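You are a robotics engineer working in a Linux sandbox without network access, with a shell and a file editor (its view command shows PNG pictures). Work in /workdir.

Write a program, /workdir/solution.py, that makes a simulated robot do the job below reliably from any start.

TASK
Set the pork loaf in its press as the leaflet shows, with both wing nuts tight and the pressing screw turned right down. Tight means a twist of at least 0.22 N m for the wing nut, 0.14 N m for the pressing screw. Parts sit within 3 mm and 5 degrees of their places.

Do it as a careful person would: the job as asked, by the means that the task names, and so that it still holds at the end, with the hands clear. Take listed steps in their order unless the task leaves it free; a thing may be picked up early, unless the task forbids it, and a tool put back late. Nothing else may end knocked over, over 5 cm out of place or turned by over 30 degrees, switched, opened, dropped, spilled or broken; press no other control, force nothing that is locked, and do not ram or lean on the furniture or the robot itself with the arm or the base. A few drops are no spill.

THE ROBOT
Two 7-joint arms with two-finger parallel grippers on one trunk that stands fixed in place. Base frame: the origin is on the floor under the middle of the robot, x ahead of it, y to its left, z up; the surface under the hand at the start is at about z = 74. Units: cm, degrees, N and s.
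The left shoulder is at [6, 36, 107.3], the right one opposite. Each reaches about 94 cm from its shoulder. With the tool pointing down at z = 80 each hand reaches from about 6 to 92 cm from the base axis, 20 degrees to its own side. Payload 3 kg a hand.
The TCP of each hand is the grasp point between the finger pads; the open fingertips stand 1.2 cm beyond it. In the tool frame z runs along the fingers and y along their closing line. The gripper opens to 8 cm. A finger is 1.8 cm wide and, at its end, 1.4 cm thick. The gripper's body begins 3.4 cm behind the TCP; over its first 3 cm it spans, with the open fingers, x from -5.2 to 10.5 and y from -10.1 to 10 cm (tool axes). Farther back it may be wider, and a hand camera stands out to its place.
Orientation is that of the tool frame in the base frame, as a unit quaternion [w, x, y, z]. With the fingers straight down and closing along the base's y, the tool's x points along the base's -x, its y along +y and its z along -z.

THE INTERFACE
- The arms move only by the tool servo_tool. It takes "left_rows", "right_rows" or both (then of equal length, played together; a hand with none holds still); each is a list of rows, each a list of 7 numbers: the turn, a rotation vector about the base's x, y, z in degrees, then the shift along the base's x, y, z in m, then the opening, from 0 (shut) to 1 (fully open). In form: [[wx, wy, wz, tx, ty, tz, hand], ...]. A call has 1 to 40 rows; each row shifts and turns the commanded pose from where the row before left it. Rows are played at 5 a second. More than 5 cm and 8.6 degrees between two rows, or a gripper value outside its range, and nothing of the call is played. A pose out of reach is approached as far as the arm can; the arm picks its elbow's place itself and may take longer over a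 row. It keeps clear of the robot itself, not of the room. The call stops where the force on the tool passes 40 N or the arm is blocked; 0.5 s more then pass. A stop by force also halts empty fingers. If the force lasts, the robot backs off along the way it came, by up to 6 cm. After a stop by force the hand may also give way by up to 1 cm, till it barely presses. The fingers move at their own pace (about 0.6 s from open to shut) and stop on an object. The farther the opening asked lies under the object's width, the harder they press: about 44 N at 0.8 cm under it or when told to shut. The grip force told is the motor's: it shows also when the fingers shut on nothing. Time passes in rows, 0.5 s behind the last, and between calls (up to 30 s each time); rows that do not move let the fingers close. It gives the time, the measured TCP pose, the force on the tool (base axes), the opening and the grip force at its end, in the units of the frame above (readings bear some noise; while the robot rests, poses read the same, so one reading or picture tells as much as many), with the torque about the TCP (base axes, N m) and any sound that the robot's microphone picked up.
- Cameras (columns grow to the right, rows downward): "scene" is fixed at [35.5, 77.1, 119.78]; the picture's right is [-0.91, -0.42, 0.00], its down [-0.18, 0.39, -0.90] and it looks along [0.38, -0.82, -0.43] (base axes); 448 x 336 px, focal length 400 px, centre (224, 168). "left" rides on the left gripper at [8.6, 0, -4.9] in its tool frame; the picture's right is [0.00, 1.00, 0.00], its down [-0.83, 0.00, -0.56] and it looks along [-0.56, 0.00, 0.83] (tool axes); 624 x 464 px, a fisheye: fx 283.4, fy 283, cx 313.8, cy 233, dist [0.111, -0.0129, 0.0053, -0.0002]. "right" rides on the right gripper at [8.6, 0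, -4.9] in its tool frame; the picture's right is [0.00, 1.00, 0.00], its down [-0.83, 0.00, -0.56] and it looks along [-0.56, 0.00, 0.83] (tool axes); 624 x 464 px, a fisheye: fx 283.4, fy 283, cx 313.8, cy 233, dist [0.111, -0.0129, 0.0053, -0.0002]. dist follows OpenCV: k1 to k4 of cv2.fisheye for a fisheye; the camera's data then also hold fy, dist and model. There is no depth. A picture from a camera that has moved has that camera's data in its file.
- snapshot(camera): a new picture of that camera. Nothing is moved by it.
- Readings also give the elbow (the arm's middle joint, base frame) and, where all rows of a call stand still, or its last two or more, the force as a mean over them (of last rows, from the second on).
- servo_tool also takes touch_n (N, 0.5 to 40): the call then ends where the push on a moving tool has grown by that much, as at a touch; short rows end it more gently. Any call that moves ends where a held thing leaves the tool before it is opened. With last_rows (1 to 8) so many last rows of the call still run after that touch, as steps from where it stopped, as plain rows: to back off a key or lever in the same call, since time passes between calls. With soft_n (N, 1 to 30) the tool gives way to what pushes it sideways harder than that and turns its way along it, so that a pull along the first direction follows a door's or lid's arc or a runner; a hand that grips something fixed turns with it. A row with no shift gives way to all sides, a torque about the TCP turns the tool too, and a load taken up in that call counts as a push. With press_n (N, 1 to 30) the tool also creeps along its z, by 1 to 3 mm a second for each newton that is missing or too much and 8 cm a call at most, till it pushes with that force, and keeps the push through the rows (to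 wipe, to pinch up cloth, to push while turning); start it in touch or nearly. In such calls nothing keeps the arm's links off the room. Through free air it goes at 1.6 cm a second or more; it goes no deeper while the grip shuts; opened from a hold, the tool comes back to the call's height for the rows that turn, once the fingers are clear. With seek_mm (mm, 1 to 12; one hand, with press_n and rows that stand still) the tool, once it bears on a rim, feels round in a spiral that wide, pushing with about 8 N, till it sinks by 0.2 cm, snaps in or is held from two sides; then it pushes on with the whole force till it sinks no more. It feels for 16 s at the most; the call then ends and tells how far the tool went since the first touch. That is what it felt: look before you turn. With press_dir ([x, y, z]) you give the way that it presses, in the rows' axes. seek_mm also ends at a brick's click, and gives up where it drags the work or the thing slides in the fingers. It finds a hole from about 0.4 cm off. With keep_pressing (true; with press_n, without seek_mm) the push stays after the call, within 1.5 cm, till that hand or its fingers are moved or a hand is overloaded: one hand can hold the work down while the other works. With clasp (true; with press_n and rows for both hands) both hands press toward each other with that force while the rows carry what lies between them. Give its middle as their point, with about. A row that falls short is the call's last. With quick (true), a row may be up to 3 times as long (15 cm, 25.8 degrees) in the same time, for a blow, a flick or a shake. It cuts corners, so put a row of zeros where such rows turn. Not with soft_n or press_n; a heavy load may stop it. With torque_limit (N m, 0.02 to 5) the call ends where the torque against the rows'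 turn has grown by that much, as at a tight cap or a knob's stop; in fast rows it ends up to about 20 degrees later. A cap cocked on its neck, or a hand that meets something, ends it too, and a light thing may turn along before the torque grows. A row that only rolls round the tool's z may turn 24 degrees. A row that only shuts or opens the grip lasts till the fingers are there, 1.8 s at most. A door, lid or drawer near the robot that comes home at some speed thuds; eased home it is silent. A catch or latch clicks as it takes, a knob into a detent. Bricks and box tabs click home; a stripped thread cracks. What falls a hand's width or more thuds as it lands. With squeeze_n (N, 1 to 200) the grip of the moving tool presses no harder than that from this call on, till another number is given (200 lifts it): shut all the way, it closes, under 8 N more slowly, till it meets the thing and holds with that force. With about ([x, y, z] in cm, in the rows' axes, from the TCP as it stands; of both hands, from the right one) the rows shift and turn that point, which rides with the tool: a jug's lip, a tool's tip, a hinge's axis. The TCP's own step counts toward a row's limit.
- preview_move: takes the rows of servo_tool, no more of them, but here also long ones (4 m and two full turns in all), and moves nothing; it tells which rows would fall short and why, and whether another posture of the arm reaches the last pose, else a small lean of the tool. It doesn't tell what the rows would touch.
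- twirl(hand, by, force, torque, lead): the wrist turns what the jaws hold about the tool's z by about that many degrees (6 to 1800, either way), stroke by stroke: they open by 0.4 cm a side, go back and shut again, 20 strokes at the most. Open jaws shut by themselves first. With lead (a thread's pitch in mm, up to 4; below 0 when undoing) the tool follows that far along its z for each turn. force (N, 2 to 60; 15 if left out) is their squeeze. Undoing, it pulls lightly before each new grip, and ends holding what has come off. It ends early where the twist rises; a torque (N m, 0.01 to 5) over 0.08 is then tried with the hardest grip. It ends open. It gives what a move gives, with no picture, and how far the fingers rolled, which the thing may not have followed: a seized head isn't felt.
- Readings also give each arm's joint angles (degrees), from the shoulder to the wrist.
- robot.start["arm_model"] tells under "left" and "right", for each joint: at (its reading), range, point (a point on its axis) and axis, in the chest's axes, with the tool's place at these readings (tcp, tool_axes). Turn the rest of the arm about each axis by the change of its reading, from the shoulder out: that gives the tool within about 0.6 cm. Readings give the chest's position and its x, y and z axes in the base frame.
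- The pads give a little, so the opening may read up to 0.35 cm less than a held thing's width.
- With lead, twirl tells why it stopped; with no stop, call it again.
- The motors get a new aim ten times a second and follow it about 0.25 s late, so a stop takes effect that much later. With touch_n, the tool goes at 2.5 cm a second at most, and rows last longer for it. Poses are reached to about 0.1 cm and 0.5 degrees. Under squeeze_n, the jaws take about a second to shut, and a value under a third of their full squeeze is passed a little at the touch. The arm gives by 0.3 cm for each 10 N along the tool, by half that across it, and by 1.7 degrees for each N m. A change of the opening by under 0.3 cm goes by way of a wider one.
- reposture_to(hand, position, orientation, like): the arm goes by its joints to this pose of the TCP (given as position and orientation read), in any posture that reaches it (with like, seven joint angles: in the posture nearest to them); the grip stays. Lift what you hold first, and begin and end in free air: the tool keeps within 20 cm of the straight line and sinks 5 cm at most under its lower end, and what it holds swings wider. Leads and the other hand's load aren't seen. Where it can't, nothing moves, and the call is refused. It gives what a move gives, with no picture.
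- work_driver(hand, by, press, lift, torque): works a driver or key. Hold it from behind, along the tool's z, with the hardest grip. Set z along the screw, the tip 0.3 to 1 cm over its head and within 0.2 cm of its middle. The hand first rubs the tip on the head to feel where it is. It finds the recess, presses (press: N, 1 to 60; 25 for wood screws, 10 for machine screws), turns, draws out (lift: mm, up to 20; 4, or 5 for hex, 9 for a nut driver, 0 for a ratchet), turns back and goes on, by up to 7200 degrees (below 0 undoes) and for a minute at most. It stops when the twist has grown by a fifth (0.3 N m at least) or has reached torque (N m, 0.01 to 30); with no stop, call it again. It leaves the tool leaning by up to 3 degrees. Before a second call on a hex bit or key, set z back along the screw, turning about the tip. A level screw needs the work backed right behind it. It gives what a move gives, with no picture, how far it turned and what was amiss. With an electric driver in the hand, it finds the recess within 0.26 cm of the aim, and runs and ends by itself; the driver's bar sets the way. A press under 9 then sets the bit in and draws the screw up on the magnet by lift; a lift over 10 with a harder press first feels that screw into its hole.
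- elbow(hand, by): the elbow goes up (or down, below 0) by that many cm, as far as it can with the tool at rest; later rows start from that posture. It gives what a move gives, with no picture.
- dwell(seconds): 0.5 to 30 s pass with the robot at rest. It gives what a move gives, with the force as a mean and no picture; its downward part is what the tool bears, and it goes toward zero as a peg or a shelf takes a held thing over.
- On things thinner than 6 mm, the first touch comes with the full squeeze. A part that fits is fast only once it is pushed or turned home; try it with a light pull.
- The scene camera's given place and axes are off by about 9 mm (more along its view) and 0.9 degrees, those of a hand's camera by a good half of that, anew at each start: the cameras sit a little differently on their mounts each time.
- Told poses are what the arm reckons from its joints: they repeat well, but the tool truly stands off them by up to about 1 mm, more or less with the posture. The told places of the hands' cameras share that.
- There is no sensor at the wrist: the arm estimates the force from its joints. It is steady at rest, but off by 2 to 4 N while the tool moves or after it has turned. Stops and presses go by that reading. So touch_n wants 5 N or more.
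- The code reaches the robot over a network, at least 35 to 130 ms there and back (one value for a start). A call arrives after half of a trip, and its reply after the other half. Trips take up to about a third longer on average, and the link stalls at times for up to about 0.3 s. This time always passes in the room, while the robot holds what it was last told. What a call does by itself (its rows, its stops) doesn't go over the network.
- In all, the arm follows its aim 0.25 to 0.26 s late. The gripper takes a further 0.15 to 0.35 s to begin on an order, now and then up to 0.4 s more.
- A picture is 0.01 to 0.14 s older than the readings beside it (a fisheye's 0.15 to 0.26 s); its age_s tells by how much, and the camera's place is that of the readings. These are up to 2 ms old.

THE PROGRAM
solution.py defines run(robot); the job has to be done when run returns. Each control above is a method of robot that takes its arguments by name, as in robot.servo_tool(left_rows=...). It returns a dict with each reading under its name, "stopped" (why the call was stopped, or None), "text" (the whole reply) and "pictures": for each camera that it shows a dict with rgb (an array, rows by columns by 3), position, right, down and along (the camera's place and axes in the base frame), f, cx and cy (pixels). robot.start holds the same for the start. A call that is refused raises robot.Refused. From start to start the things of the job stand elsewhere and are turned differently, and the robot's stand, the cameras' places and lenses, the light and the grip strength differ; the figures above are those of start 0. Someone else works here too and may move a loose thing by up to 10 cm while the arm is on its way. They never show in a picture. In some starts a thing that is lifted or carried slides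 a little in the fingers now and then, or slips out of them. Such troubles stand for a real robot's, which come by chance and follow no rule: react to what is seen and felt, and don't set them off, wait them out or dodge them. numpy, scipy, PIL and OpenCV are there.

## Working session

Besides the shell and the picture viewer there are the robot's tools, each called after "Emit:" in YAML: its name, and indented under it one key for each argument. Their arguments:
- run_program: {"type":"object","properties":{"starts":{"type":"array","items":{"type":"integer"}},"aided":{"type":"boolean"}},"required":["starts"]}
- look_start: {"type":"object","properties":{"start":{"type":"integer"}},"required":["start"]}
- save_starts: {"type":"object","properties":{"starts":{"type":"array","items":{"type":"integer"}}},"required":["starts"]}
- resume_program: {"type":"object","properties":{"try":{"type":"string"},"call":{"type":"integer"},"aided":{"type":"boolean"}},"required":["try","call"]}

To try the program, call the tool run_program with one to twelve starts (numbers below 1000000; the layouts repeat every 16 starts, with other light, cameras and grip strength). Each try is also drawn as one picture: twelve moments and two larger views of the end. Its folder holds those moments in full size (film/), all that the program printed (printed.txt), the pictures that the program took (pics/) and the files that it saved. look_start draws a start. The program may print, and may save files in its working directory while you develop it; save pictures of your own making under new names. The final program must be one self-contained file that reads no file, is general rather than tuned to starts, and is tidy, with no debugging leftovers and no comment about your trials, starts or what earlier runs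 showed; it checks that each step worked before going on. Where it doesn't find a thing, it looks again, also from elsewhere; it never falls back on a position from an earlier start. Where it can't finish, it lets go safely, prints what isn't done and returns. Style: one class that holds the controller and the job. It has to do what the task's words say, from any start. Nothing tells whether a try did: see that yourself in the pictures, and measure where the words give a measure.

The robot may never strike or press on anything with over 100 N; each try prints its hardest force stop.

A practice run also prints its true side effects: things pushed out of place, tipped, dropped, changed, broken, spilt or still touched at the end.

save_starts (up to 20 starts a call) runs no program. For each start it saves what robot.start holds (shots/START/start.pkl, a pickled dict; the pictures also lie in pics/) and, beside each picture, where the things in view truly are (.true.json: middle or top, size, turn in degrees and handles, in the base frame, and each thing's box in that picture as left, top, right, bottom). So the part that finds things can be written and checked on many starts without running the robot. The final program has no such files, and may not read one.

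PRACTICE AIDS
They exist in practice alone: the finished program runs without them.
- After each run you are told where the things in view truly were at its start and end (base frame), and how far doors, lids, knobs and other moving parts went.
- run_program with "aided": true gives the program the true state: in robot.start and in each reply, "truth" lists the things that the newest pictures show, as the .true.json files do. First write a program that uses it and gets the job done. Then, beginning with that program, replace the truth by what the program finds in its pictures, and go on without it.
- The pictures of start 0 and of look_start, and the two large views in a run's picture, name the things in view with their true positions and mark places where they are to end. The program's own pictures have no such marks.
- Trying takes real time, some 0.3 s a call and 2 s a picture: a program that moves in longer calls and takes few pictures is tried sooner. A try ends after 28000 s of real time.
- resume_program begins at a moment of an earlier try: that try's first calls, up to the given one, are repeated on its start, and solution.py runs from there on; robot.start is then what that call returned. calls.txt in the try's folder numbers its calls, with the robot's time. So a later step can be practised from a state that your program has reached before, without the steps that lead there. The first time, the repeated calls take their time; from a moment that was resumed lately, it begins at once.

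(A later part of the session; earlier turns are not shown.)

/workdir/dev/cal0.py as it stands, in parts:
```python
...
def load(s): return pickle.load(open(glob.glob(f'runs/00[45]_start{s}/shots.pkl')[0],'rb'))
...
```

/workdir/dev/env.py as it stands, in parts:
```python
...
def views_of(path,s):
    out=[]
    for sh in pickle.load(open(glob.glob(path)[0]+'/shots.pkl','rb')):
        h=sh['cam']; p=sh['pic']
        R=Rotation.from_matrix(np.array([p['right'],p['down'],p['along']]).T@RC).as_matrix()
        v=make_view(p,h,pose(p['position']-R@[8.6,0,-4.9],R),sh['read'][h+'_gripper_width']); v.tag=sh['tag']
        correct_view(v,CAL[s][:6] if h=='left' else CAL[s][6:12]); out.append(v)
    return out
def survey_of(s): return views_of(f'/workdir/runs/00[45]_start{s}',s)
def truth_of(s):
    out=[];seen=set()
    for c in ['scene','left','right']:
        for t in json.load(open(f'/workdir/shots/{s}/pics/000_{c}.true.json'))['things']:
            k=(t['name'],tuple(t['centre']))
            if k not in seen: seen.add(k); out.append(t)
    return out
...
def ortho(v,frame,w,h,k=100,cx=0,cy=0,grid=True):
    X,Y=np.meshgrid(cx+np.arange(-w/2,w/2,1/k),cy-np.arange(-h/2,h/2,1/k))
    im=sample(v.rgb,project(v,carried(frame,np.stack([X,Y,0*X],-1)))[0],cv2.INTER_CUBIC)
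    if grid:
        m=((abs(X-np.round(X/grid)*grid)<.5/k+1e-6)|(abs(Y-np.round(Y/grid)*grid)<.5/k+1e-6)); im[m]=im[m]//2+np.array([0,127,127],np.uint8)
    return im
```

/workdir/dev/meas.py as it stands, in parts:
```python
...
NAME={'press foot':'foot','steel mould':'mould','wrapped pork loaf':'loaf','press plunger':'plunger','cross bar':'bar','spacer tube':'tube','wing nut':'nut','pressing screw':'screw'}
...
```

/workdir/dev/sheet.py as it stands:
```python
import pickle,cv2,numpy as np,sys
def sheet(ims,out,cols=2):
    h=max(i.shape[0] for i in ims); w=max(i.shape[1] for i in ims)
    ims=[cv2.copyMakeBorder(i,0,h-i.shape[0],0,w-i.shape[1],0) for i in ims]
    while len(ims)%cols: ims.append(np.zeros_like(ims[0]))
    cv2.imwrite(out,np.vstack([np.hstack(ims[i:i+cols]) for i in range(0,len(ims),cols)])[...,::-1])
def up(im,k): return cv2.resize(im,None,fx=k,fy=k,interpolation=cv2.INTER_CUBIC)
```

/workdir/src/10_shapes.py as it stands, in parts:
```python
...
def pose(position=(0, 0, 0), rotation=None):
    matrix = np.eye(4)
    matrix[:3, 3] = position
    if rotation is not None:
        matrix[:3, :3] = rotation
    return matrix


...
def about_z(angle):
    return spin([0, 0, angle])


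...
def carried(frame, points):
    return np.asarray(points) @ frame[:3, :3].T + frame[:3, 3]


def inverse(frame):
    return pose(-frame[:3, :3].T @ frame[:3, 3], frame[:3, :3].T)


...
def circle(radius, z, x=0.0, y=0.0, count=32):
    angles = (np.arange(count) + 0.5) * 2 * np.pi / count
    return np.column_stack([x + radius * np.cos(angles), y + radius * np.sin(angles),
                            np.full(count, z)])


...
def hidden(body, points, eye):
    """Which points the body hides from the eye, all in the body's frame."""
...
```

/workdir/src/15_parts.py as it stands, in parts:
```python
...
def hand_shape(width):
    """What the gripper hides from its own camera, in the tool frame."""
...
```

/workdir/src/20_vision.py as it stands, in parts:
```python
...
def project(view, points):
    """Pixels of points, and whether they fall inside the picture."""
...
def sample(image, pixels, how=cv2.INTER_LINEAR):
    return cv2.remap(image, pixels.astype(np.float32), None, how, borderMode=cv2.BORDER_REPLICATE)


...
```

Emit:
run_program:
  starts: [3]

```text
start 3: the program ran to its end; ended at 150 s after 55 calls; force stops 0; side effects: none; picture: runs/006_start3/film.png
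truly, at the start (base frame, cm): press foot middle [63.6, -1.2, 82.0], turned -87.0 degrees; steel mould middle [79.9, 26.3, 79.3], turned -35.0 degrees; wrapped pork loaf middle [82.8, 40.5, 78.7], turned -155.0 degrees; press plunger middle [62.4, 33.6, 76.3], turned -147.0 degrees; cross bar middle [55.4, -33.8, 75.1], turned 126.0 degrees; spacer tube middle [66.2, 17.9, 80.8], turned -86.0 degrees; spacer tube middle [78.2, 18.7, 80.8], turned -86.0 degrees; wing nut middle [69.6, -34.1, 75.9], turned -154.0 degrees; wing nut middle [68.0, -47.7, 75.9], turned -102.0 degrees; pressing screw middle [54.7, -19.8, 77.0], turned 168.0 degrees; bamboo board middle [70.4, -33.9, 75.7], turned -80.0 degrees; bamboo board middle [71.5, 28.8, 75.9], turned -86.0 degrees
truly, at the end (base frame, cm): press foot middle [72.0, -4.5, 82.0], turned -53.0 degrees; steel mould middle [79.9, 26.3, 79.3], turned -35.0 degrees; wrapped pork loaf middle [82.8, 40.5, 78.7], turned -155.0 degrees; press plunger middle [62.4, 33.6, 76.3], turned -147.0 degrees; cross bar middle [55.4, -33.8, 75.1], turned 126.0 degrees; spacer tube middle [66.2, 17.9, 80.8], turned -86.0 degrees; spacer tube middle [78.2, 18.7, 80.8], turned -86.0 degrees; wing nut middle [76.1, -10.1, 89.7], turned 93.0 degrees; wing nut middle [68.0, -47.7, 75.9], turned -102.0 degrees; pressing screw middle [54.7, -19.8, 77.0], turned 168.0 degrees; leaflet middle [97.9, -4.7, 87.3], turned -92.0 degrees; bamboo board middle [71.5, 28.8, 75.9], turned -86.0 degrees; bamboo board middle [70.4, -33.9, 75.7], turned -80.0 degrees
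 [0.2, -2.6, -2.6] T 0.05 w 4.05 39.0 t 40.3  {}
turn p [63.99 -8.19 90.86] rv [ -0.1  -0.1 -29.9] F [-0.4, -1.3, 4.9] T -0.14 w 4.05 38.4 t 43.3  {}
back p [63.96 -8.18 90.6 ] rv [  0.   -0.3 150. ] F [0.8, -1.2, -0.7] T -0.1 w 4.07 39.1 t 48.6  {}
turn p [63.99 -8.2  90.54] rv [ -0.1  -0.1 -30.1] F [-0.3, -0.9, 7.3] T -0.16 w 4.07 39.1 t 51.6  {}
back p [63.97 -8.18 90.25] rv [  0.   -0.3 150.1] F [-0.9, -1.5, -2.1] T 0.01 w 4.05 38.6 t 56.9  {}
turn p [63.99 -8.2  90.2 ] rv [ -0.1  -0.1 -30.3] F [0.9, -0.7, 6.0] T -0.22 w 4.05 39.5 t 59.9  {}
back p [63.98 -8.19 89.93] rv [  0.   -0.3 149.7] F [-0.9, -1.0, -0.1] T -0.08 w 4.09 38.6 t 65.2  {}
turn p [63.98 -8.23 89.85] rv [ -0.2  -0.3 -30.1] F [-0.7, -0.3, 4.1] T -0.24 w 4.09 39.5 t 68.2  {}
back p [63.96 -8.21 89.35] rv [  0.2   0.8 149.8] F [-1.4, -3.1, -5.3] T 0.05 w 1.76 38.6 t 74.0  {}
turn p [64.1  -8.45 88.41] rv [ -0.1  -0.7 -30.3] F [-1.7, -9.7, 4.0] T -0.19 w 1.73 39.5 t 76.9  {}
back p [63.97 -8.3  87.96] rv [ -0.2   0.  150. ] F [-1.7, -3.3, -1.1] T 0.11 w 1.73 38.7 t 82.7  {}
twirl p [64.28 -8.46 87.76] rv [  0.5  -0.6 -30.5] F [1.2, 0.2, 1.4] T -0.16 w 2.86 0.0 t 124.4  {}
]
left_mean force: [0.91, -0.38, -0.59]
left_wrist_torque: [0.11, -0.01, 0.22]
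left_gripper_width: 7.99
left_grasp_force: 0.0
left_joint angles: [-3.3, -30.7, -6.0, 153.6, -3.7, 57.0, -6.5]
left_elbow: [-3.08, 36.32, 138.7]
right_position: [64.28, -8.46, 87.76]
right_orientation: [0.005, 0.263, 0.965, 0.004]
right_wrist_force: [1.2, 0.2, 1.4]
right_mean force: [0.95, 0.1, 1.46]
right_wrist_torque: [0.12, 0.07, -0.16]
right_gripper_width: 2.86
right_grasp_force: 0.0
right_joint angles: [26.9, 30.1, -1.8, 106.4, 1.3, 42.9, 55.0]
right_elbow: [26.61, -25.8, 130.5]
chest position: [0.01, 0.0, 107.29]
chest axes: [[1.0, 0.0, 0.0], [0.0, 1.0, 0.0], [0.0, 0.0, 1.0]]
fingers rolled: 720.0
strokes: 5
go right [63.6 -1.2 75.5] -> [63.56, -1.21, 77.12] F [0.1, -0.5, 0.3] w 7.99 stopped in row 13 (right hand): the force on the tool changed by as much as was asked; the commanded pose now lies on the row's line, as far along as the tool got t 134.3
close p [63.55 -1.2  77.24] rv [ 0.2  0.  45. ] F [-0.4, 0.1, -0.2] T 0.05 w 0.0 27.8 t 136.8  {}
drag p [69.28 -1.26 77.34] rv [ 0.1 -0.6 65.1] F [-12.0, -5.0, 3.7] T -0.15 w 0.0 28.1 t 141.3  {}
drag p [73.81 -1.09 77.42] rv [-0.5 -0.2 79.4] F [-13.4, -3.8, 5.6] T -0.2 w 0.0 28.2 t 144.9  {}
open p [73.71 -1.22 77.37] rv [-0.9 -1.5 79.1] F [-1.2, -1.0, -1.5] T 0.03 w 7.99 0.0 t 148.2  {}
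```

```bash
cd /workdir && head -c 4200 runs/006_start3/printed.txt; python3 -c "
import sys; sys.path.insert(0,'dev')
from sheet import *
S=pickle.load(open('runs/006_start3/shots.pkl','rb'))
sheet([up(s['pic']['rgb'][190:440,190:440],1.5) for s in S[:5]]+[up(s['pic']['rgb'][20:464,90:534],.845) for s in S[5:]],'v/a.png',4)"
```

```text
arr p [ 69.6  -34.13  84.01] rv [ -0.1   0.4 -64.1] F [-0.2, 0.7, 1.5] T 0.02 w 7.99 0.1 t 4.1  {}
zero p [ 69.58 -34.11  84.01] rv [ -0.1   0.2 -63.9] F [0.3, 0.8, 0.7] T -0.08 w 7.99 0.0 t 4.9  {}
zero p [ 69.58 -34.11  84.02] rv [ -0.1   0.2 -63.9] F [0.4, 0.9, 0.7] T -0.05 w 7.99 0.0 t 5.6  {}
+.03x p [ 69.64 -34.07  84.03] rv [ -0.1   0.2 -63.9] F [0.2, 0.5, 0.5] T -0.06 w 7.99 0.1 t 6.3  {}
+.03x p [ 69.65 -34.07  84.03] rv [ -0.1   0.2 -63.9] F [0.5, 0.6, 0.6] T -0.09 w 7.99 0.0 t 7.1  {}
+.03x p [ 69.65 -34.07  84.04] rv [ -0.1   0.2 -63.9] F [0.5, 0.7, 0.5] T -0.06 w 7.99 0.2 t 7.8  {}
-.03x p [ 69.65 -34.07  84.03] rv [ -0.1   0.2 -63.9] F [0.6, 0.7, 0.4] T -0.07 w 7.99 0.0 t 8.6  {}
-.03x p [ 69.65 -34.07  84.04] rv [ -0.1   0.2 -63.9] F [0.8, 0.4, 0.6] T -0.08 w 7.99 0.0 t 9.3  {}
-.03x p [ 69.65 -34.07  84.04] rv [ -0.1   0.2 -63.9] F [0.4, 0.4, 0.6] T -0.09 w 7.99 0.0 t 10.1  {}
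+.1y p [ 69.61 -33.95  84.02] rv [ -0.1   0.2 -63.9] F [1.0, 0.1, 0.9] T -0.06 w 7.99 0.0 t 10.8  {}
+.1y p [ 69.57 -33.87  84.03] rv [ -0.1   0.2 -63.9] F [1.0, -0.1, 1.1] T -0.08 w 7.99 0.0 t 11.6  {}
-.1y+.3rx p [ 69.63 -33.96  84.03] rv [ -0.1   0.2 -63.9] F [0.9, 0.3, 1.0] T -0.03 w 7.99 0.0 t 12.3  {}
-.1y+.3rx p [ 69.58 -34.03  84.03] rv [  0.7   0.4 -63.9] F [1.0, 0.9, 0.8] T -0.06 w 7.99 0.1 t 13.1  {}
{'stopped': None, 'text': 'right hand would fall short: row 3 (row 3: joint 7 at its end (1 is at the shoulder); short by 26.4 cm and 0.0 degrees; no clear posture reaches the last pose from here)', 'right hand would fall short': 'row 3 (row 3: joint 7 at its end (1 is at the shoulder); short by 26.4 cm and 0.0 degrees; no clear posture reaches the last pose from here)', 'pictures': {}}
{'stopped': None, 'text': 'every row is in reach', 'every row is in reach': '', 'pictures': {}}
at nut p [ 69.58 -34.08  76.6 ] rv [ -0.2   0.  -63.9] F [1.0, 0.8, 1.3] T 0.02 w 5.99 0.1 t 16.1  {}
close p [ 69.57 -34.08  76.58] rv [ -0.2   0.  -63.9] F [1.3, 0.9, 1.1] T -0.06 w 4.05 38.8 t 17.7  {}
hover p [63.88 -8.21 92.6 ] rv [ -0.2  -0.2 150. ] F [-1.8, -0.9, -2.5] T 0.14 w 4.05 39.3 t 26.2  {}
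hover p [63.94 -8.21 92.62] rv [  0.    0.2 150.3] F [-1.5, -0.2, -1.8] T 0.09 w 4.05 39.4 t 27.1  {}
hover p [63.94 -8.21 92.6 ] rv [  0.    0.2 149.7] F [-1.6, -0.2, -1.7] T 0.15 w 4.05 39.0 t 28.1  {}
touch p [63.97 -8.18 91.1 ] rv [  0.2   0.5 149.9] F [0.3, -0.2, 0.3] T 0.12 w 4.05 39.0 t 32.6 stopped in row 19 (right hand): the force on the tool changed by as much as was asked; the {}
turn p [63.98 -8.2  91.03] rv [  0.   -0.3 -30.1] F [1.5, -1.0, 4.7] T -0.16 w 4.05 38.9 t 35.6  {}
back p [63.94 -8.18 90.92] rv [  0.   -0.2 150.1] F [0.2, -2.6, -2.6] T 0.05 w 4.05 39.0 t 40.3  {}
turn p [63.99 -8.19 90.86] rv [ -0.1  -0.1 -29.9] F [-0.4, -1.3, 4.9] T -0.14 w 4.05 38.4 t 43.3  {}
back p [63.96 -8.18 90.6 ] rv [  0.   -0.3 150. ] F [0.8, -1.2, -0.7] T -0.1 w 4.07 39.1 t 48.6  {}
turn p [63.99 -8.2  90.54] rv [ -0.1  -0.1 -30.1] F [-0.3, -0.9, 7.3] T -0.16 w 4.07 39.1 t 51.6  {}
back p [63.97 -8.18 90.25] rv [  0.   -0.3 150.1] F [-0.9, -1.5, -2.1] T 0.01 w 4.05 38.6 t 56.9  {}
turn p [63.99 -8.2  90.2 ] rv [ -0.1  -0.1 -30.3] F [0.9, -0.7, 6.0] T -0.22 w 4.05 39.5 t 59.9  {}
back p [63.98 -8.19 89.93] rv [  0.   -0.3 149.7] F [-0.9, -1.0, -0.1] T -0.08 w 4.09 38.6 t 65.2  {}
turn p [63.98 -8.23 89.85] rv [ -0.2  -0.3 -30.1] F [-0.7, -0.3, 4.1] T -0.24 w 4.09 39.5 t 68.2  {}
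back p [63.96 -8.21 89.35] rv [  0.2   0.8 149.8] F [-1.4, -3.1, -5.3] T 0.05 w 1.76 38.6 t 74.0  {}
turn p [64.1  -8.45 88.41] rv [ -0.1  -0.7 -30.3] F [-1.7, -9.7, 4.0] T -0.19 w 1.73 39.5 t 76.9  {}
back p [63.97 -8.3  87.96] rv [ -0.2   0.  150. ] F [-1.7, -3.3, -1.1] T 0.11 w 1.73 38.7 t 82.7  {}
twirl p [64.28 -8.46 87.76] rv [  0.5  -0.6 -30.5] F [1.2, 0.2, 1.4] T -0.16 w 2.86 0.0 t 124.4  {}
]
left_mean force: [0.91, -0.38, -0.59]
left_wrist_torque: [0.11, -0.01, 0.22]
left_gripper_width: 7.99
left_grasp_force: 0.0
left_joint angles: [-3.3, -30.7, -6.0, 153.6, -3.7, 57.0, -6.5]
left_elbow: [-3.08, 36.32, 138.7]
right_position: [64.28, -8.46, 87.76]
right_orientation: [0.005, 0.263, 0.965, 0.004]
right_wrist_force: [1.2, 0.2, 1.4]
right_mean force: [0.95, 0.1, 1.46]
ri
```

View /workdir/v/a.png

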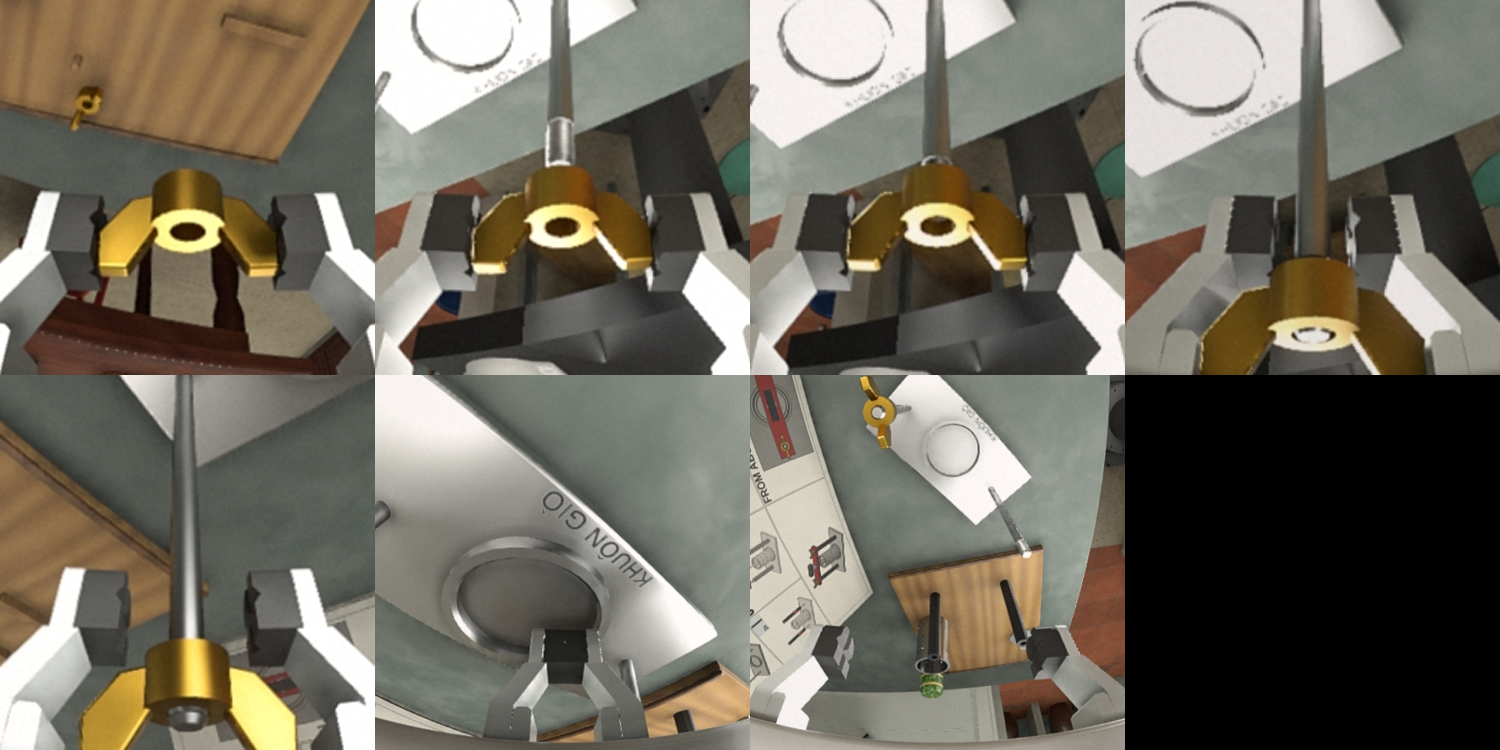

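```bash
cd /workdir
cat > dev/meas3.py <<'EOF'
from env import *
V3={v.tag:v for v in views_of('/workdir/runs/003_start3',3)}
DOWN=np.diag([-1.,1,-1])
ims=[]
for tag,yaw,ax in (('hand_y',0,'x'),('hand_x',-90,'y'),('hand_x2',90,'y')):
    T=pose([50,12,108],about_z(yaw)@DOWN)
    R=np.array([[1,0,0],[0,0,1],[0,-1,0.]]) if ax=='x' else np.array([[0,0,-1],[1,0,0],[0,-1,0.]])
    ims.append(ortho(V3[tag],T@pose([0,0,0],R),26,26,20,0,10,2))
sheet(ims,'v/a.png',3)
from meas import M,NAME
import collections
st=collections.defaultdict(list)
for s in range(0,16):
    V=survey_of(s); T=truth_of(s)
    for h in('left','right'):
        c=collections.defaultdict(list)
        for v in V:
            if v.hand!=h: continue
            def add(k,P):
                px,ok=project(v,P)
                ok&=~hidden(hand_shape(8.0),carried(inverse(v.tool),P),carried(inverse(v.tool),v.eye))&(np.linalg.norm(P-v.eye,axis=1)<50)
                if ok.any(): c[k].append(sample(v.colour,px[ok][None])[0])
            add('table',np.array([[x,y,74.] for x in range(84,92) for y in range(-40,40,2)]))
            for t in T:
                k=NAME.get(t['name'],t['name']); F=pose(t['centre'],about_z(t['yaw']))
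                if k=='bamboo board': add('bamboo',carried(F,[[x,y,-1] for x in range(-14,15,2) for y in range(-10,11,2)]))
                elif k=='foot': add(k,carried(F,[[x,y,-7] for x in range(-8,9,2) for y in (-4,4)]))
                elif k=='screw' and t['tilt']==0: add(k,carried(F,[[x,0,2.3] for x in(-1.5,0,1.5)]))
                elif k=='nut': add(k,carried(F,circle(.65,0,count=8)))
                elif k=='plunger': add(k,carried(F,circle(1.7,-1,count=8)))
                elif k=='bar': add(k,carried(F,[[x,0,0] for x in(-5,-3,3,5)]))
                elif k in('loaf','tube','mould'): add(k,carried(F,[[0,0,x] for x in(-2,-1,0,1,2)]))
        f=lambda a:np.column_stack([np.log((a[:,0]+5)/(a[:,1]+5)),np.log((a[:,2]+5)/(a[:,1]+5)),np.log(a.mean(1)+5)])
        tb=np.median(f(np.vstack(c['table'])),0); st['abs'].append(tb[None])
        for k in c: st[k].append(f(np.vstack(c[k]))-tb)
for k,a in st.items():
    m=np.array([np.median(x,0) for x in a]); al=np.vstack(a)
    print(k.ljust(8),'med',np.median(m,0),'range of meds',m.min(0),m.max(0),'p15/85',np.percentile(al,15,0),np.percentile(al,85,0))
EOF
python3 dev/meas3.py
```

```text
abs      med [-0.08 -0.07  4.68] range of meds [-0.17 -0.36  4.56] [ 0.06 -0.01  4.74] p15/85 [-0.11 -0.11  4.61] [-0.04 -0.03  4.72]
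mould    med [ 0.16 -0.09 -0.24] range of meds [-0.02 -0.34 -0.69] [0.3  0.05 0.26] p15/85 [ 0.01 -0.32 -1.37] [0.31 0.03 0.23]
loaf     med [-0.14 -0.48  0.06] range of meds [-0.3  -0.65 -0.25] [-0.05 -0.14  0.31] p15/85 [-0.24 -0.63 -0.16] [-0.03 -0.3   0.4 ]
plunger  med [0.07 0.05 0.68] range of meds [-0.06 -0.01 -0.23] [0.12 0.33 1.14] p15/85 [0.05 0.02 0.13] [0.09 0.07 1.07]
tube     med [ 0.11  0.01 -0.63] range of meds [-0.07 -0.05 -1.15] [ 0.14  0.35 -0.15] p15/85 [ 0.06 -0.07 -0.9 ] [ 0.16  0.06 -0.1 ]
bamboo   med [ 0.29 -0.31  0.24] range of meds [ 0.15 -0.34  0.14] [ 0.31 -0.02  0.37] p15/85 [ 0.26 -0.35  0.07] [ 0.32 -0.25  0.4 ]
table    med [0. 0. 0.] range of meds [-0. -0. -0.] [0. 0. 0.] p15/85 [-0.01 -0.03 -0.11] [0.08 0.01 0.1 ]
foot     med [0.07 0.05 0.62] range of meds [-0.06  0.01  0.08] [0.1  0.33 0.9 ] p15/85 [0.05 0.02 0.22] [0.09 0.08 0.87]
bar      med [ 0.97 -0.03  0.15] range of meds [ 0.77 -0.07 -0.02] [1.18 0.06 0.32] p15/85 [ 0.74 -0.06 -0.  ] [1.16 0.02 0.31]
nut      med [ 0.28 -0.77  0.28] range of meds [ 0.19 -0.92 -0.19] [ 0.35 -0.67  0.51] p15/85 [ 0.13 -0.87 -0.13] [ 0.33 -0.43  0.61]
screw    med [ 0.07  0.06 -0.27] range of meds [-0.06  0.04 -0.56] [0.09 0.35 0.04] p15/85 [ 0.05  0.04 -0.51] [ 0.09  0.07 -0.08]
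```

View /workdir/v/a.png

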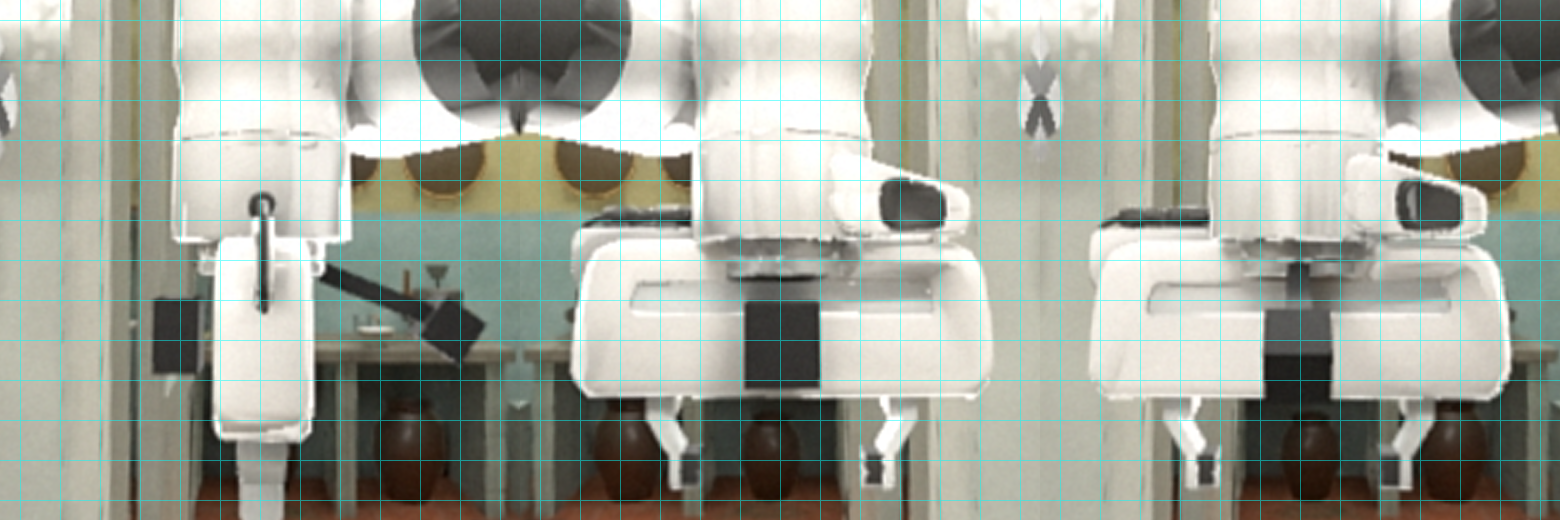

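```bash
cd /workdir && ls && ls src dev runs
```

```text
dev
pics
runs
shots
solution.py
src
start0
v
dev:
base.py
cal.pkl
cal0.py
env.py
fing.py
meas.py
meas2.py
meas3.py
sheet.py

runs:
002_start0
003_start3
004_start0
004_start1
004_start2
004_start3
004_start4
004_start5
004_start6
004_start7
005_start10
005_start11
005_start12
005_start13
005_start14
005_start15
005_start8
005_start9
006_start3

src:
00_head.py
10_shapes.py
15_parts.py
20_vision.py
```

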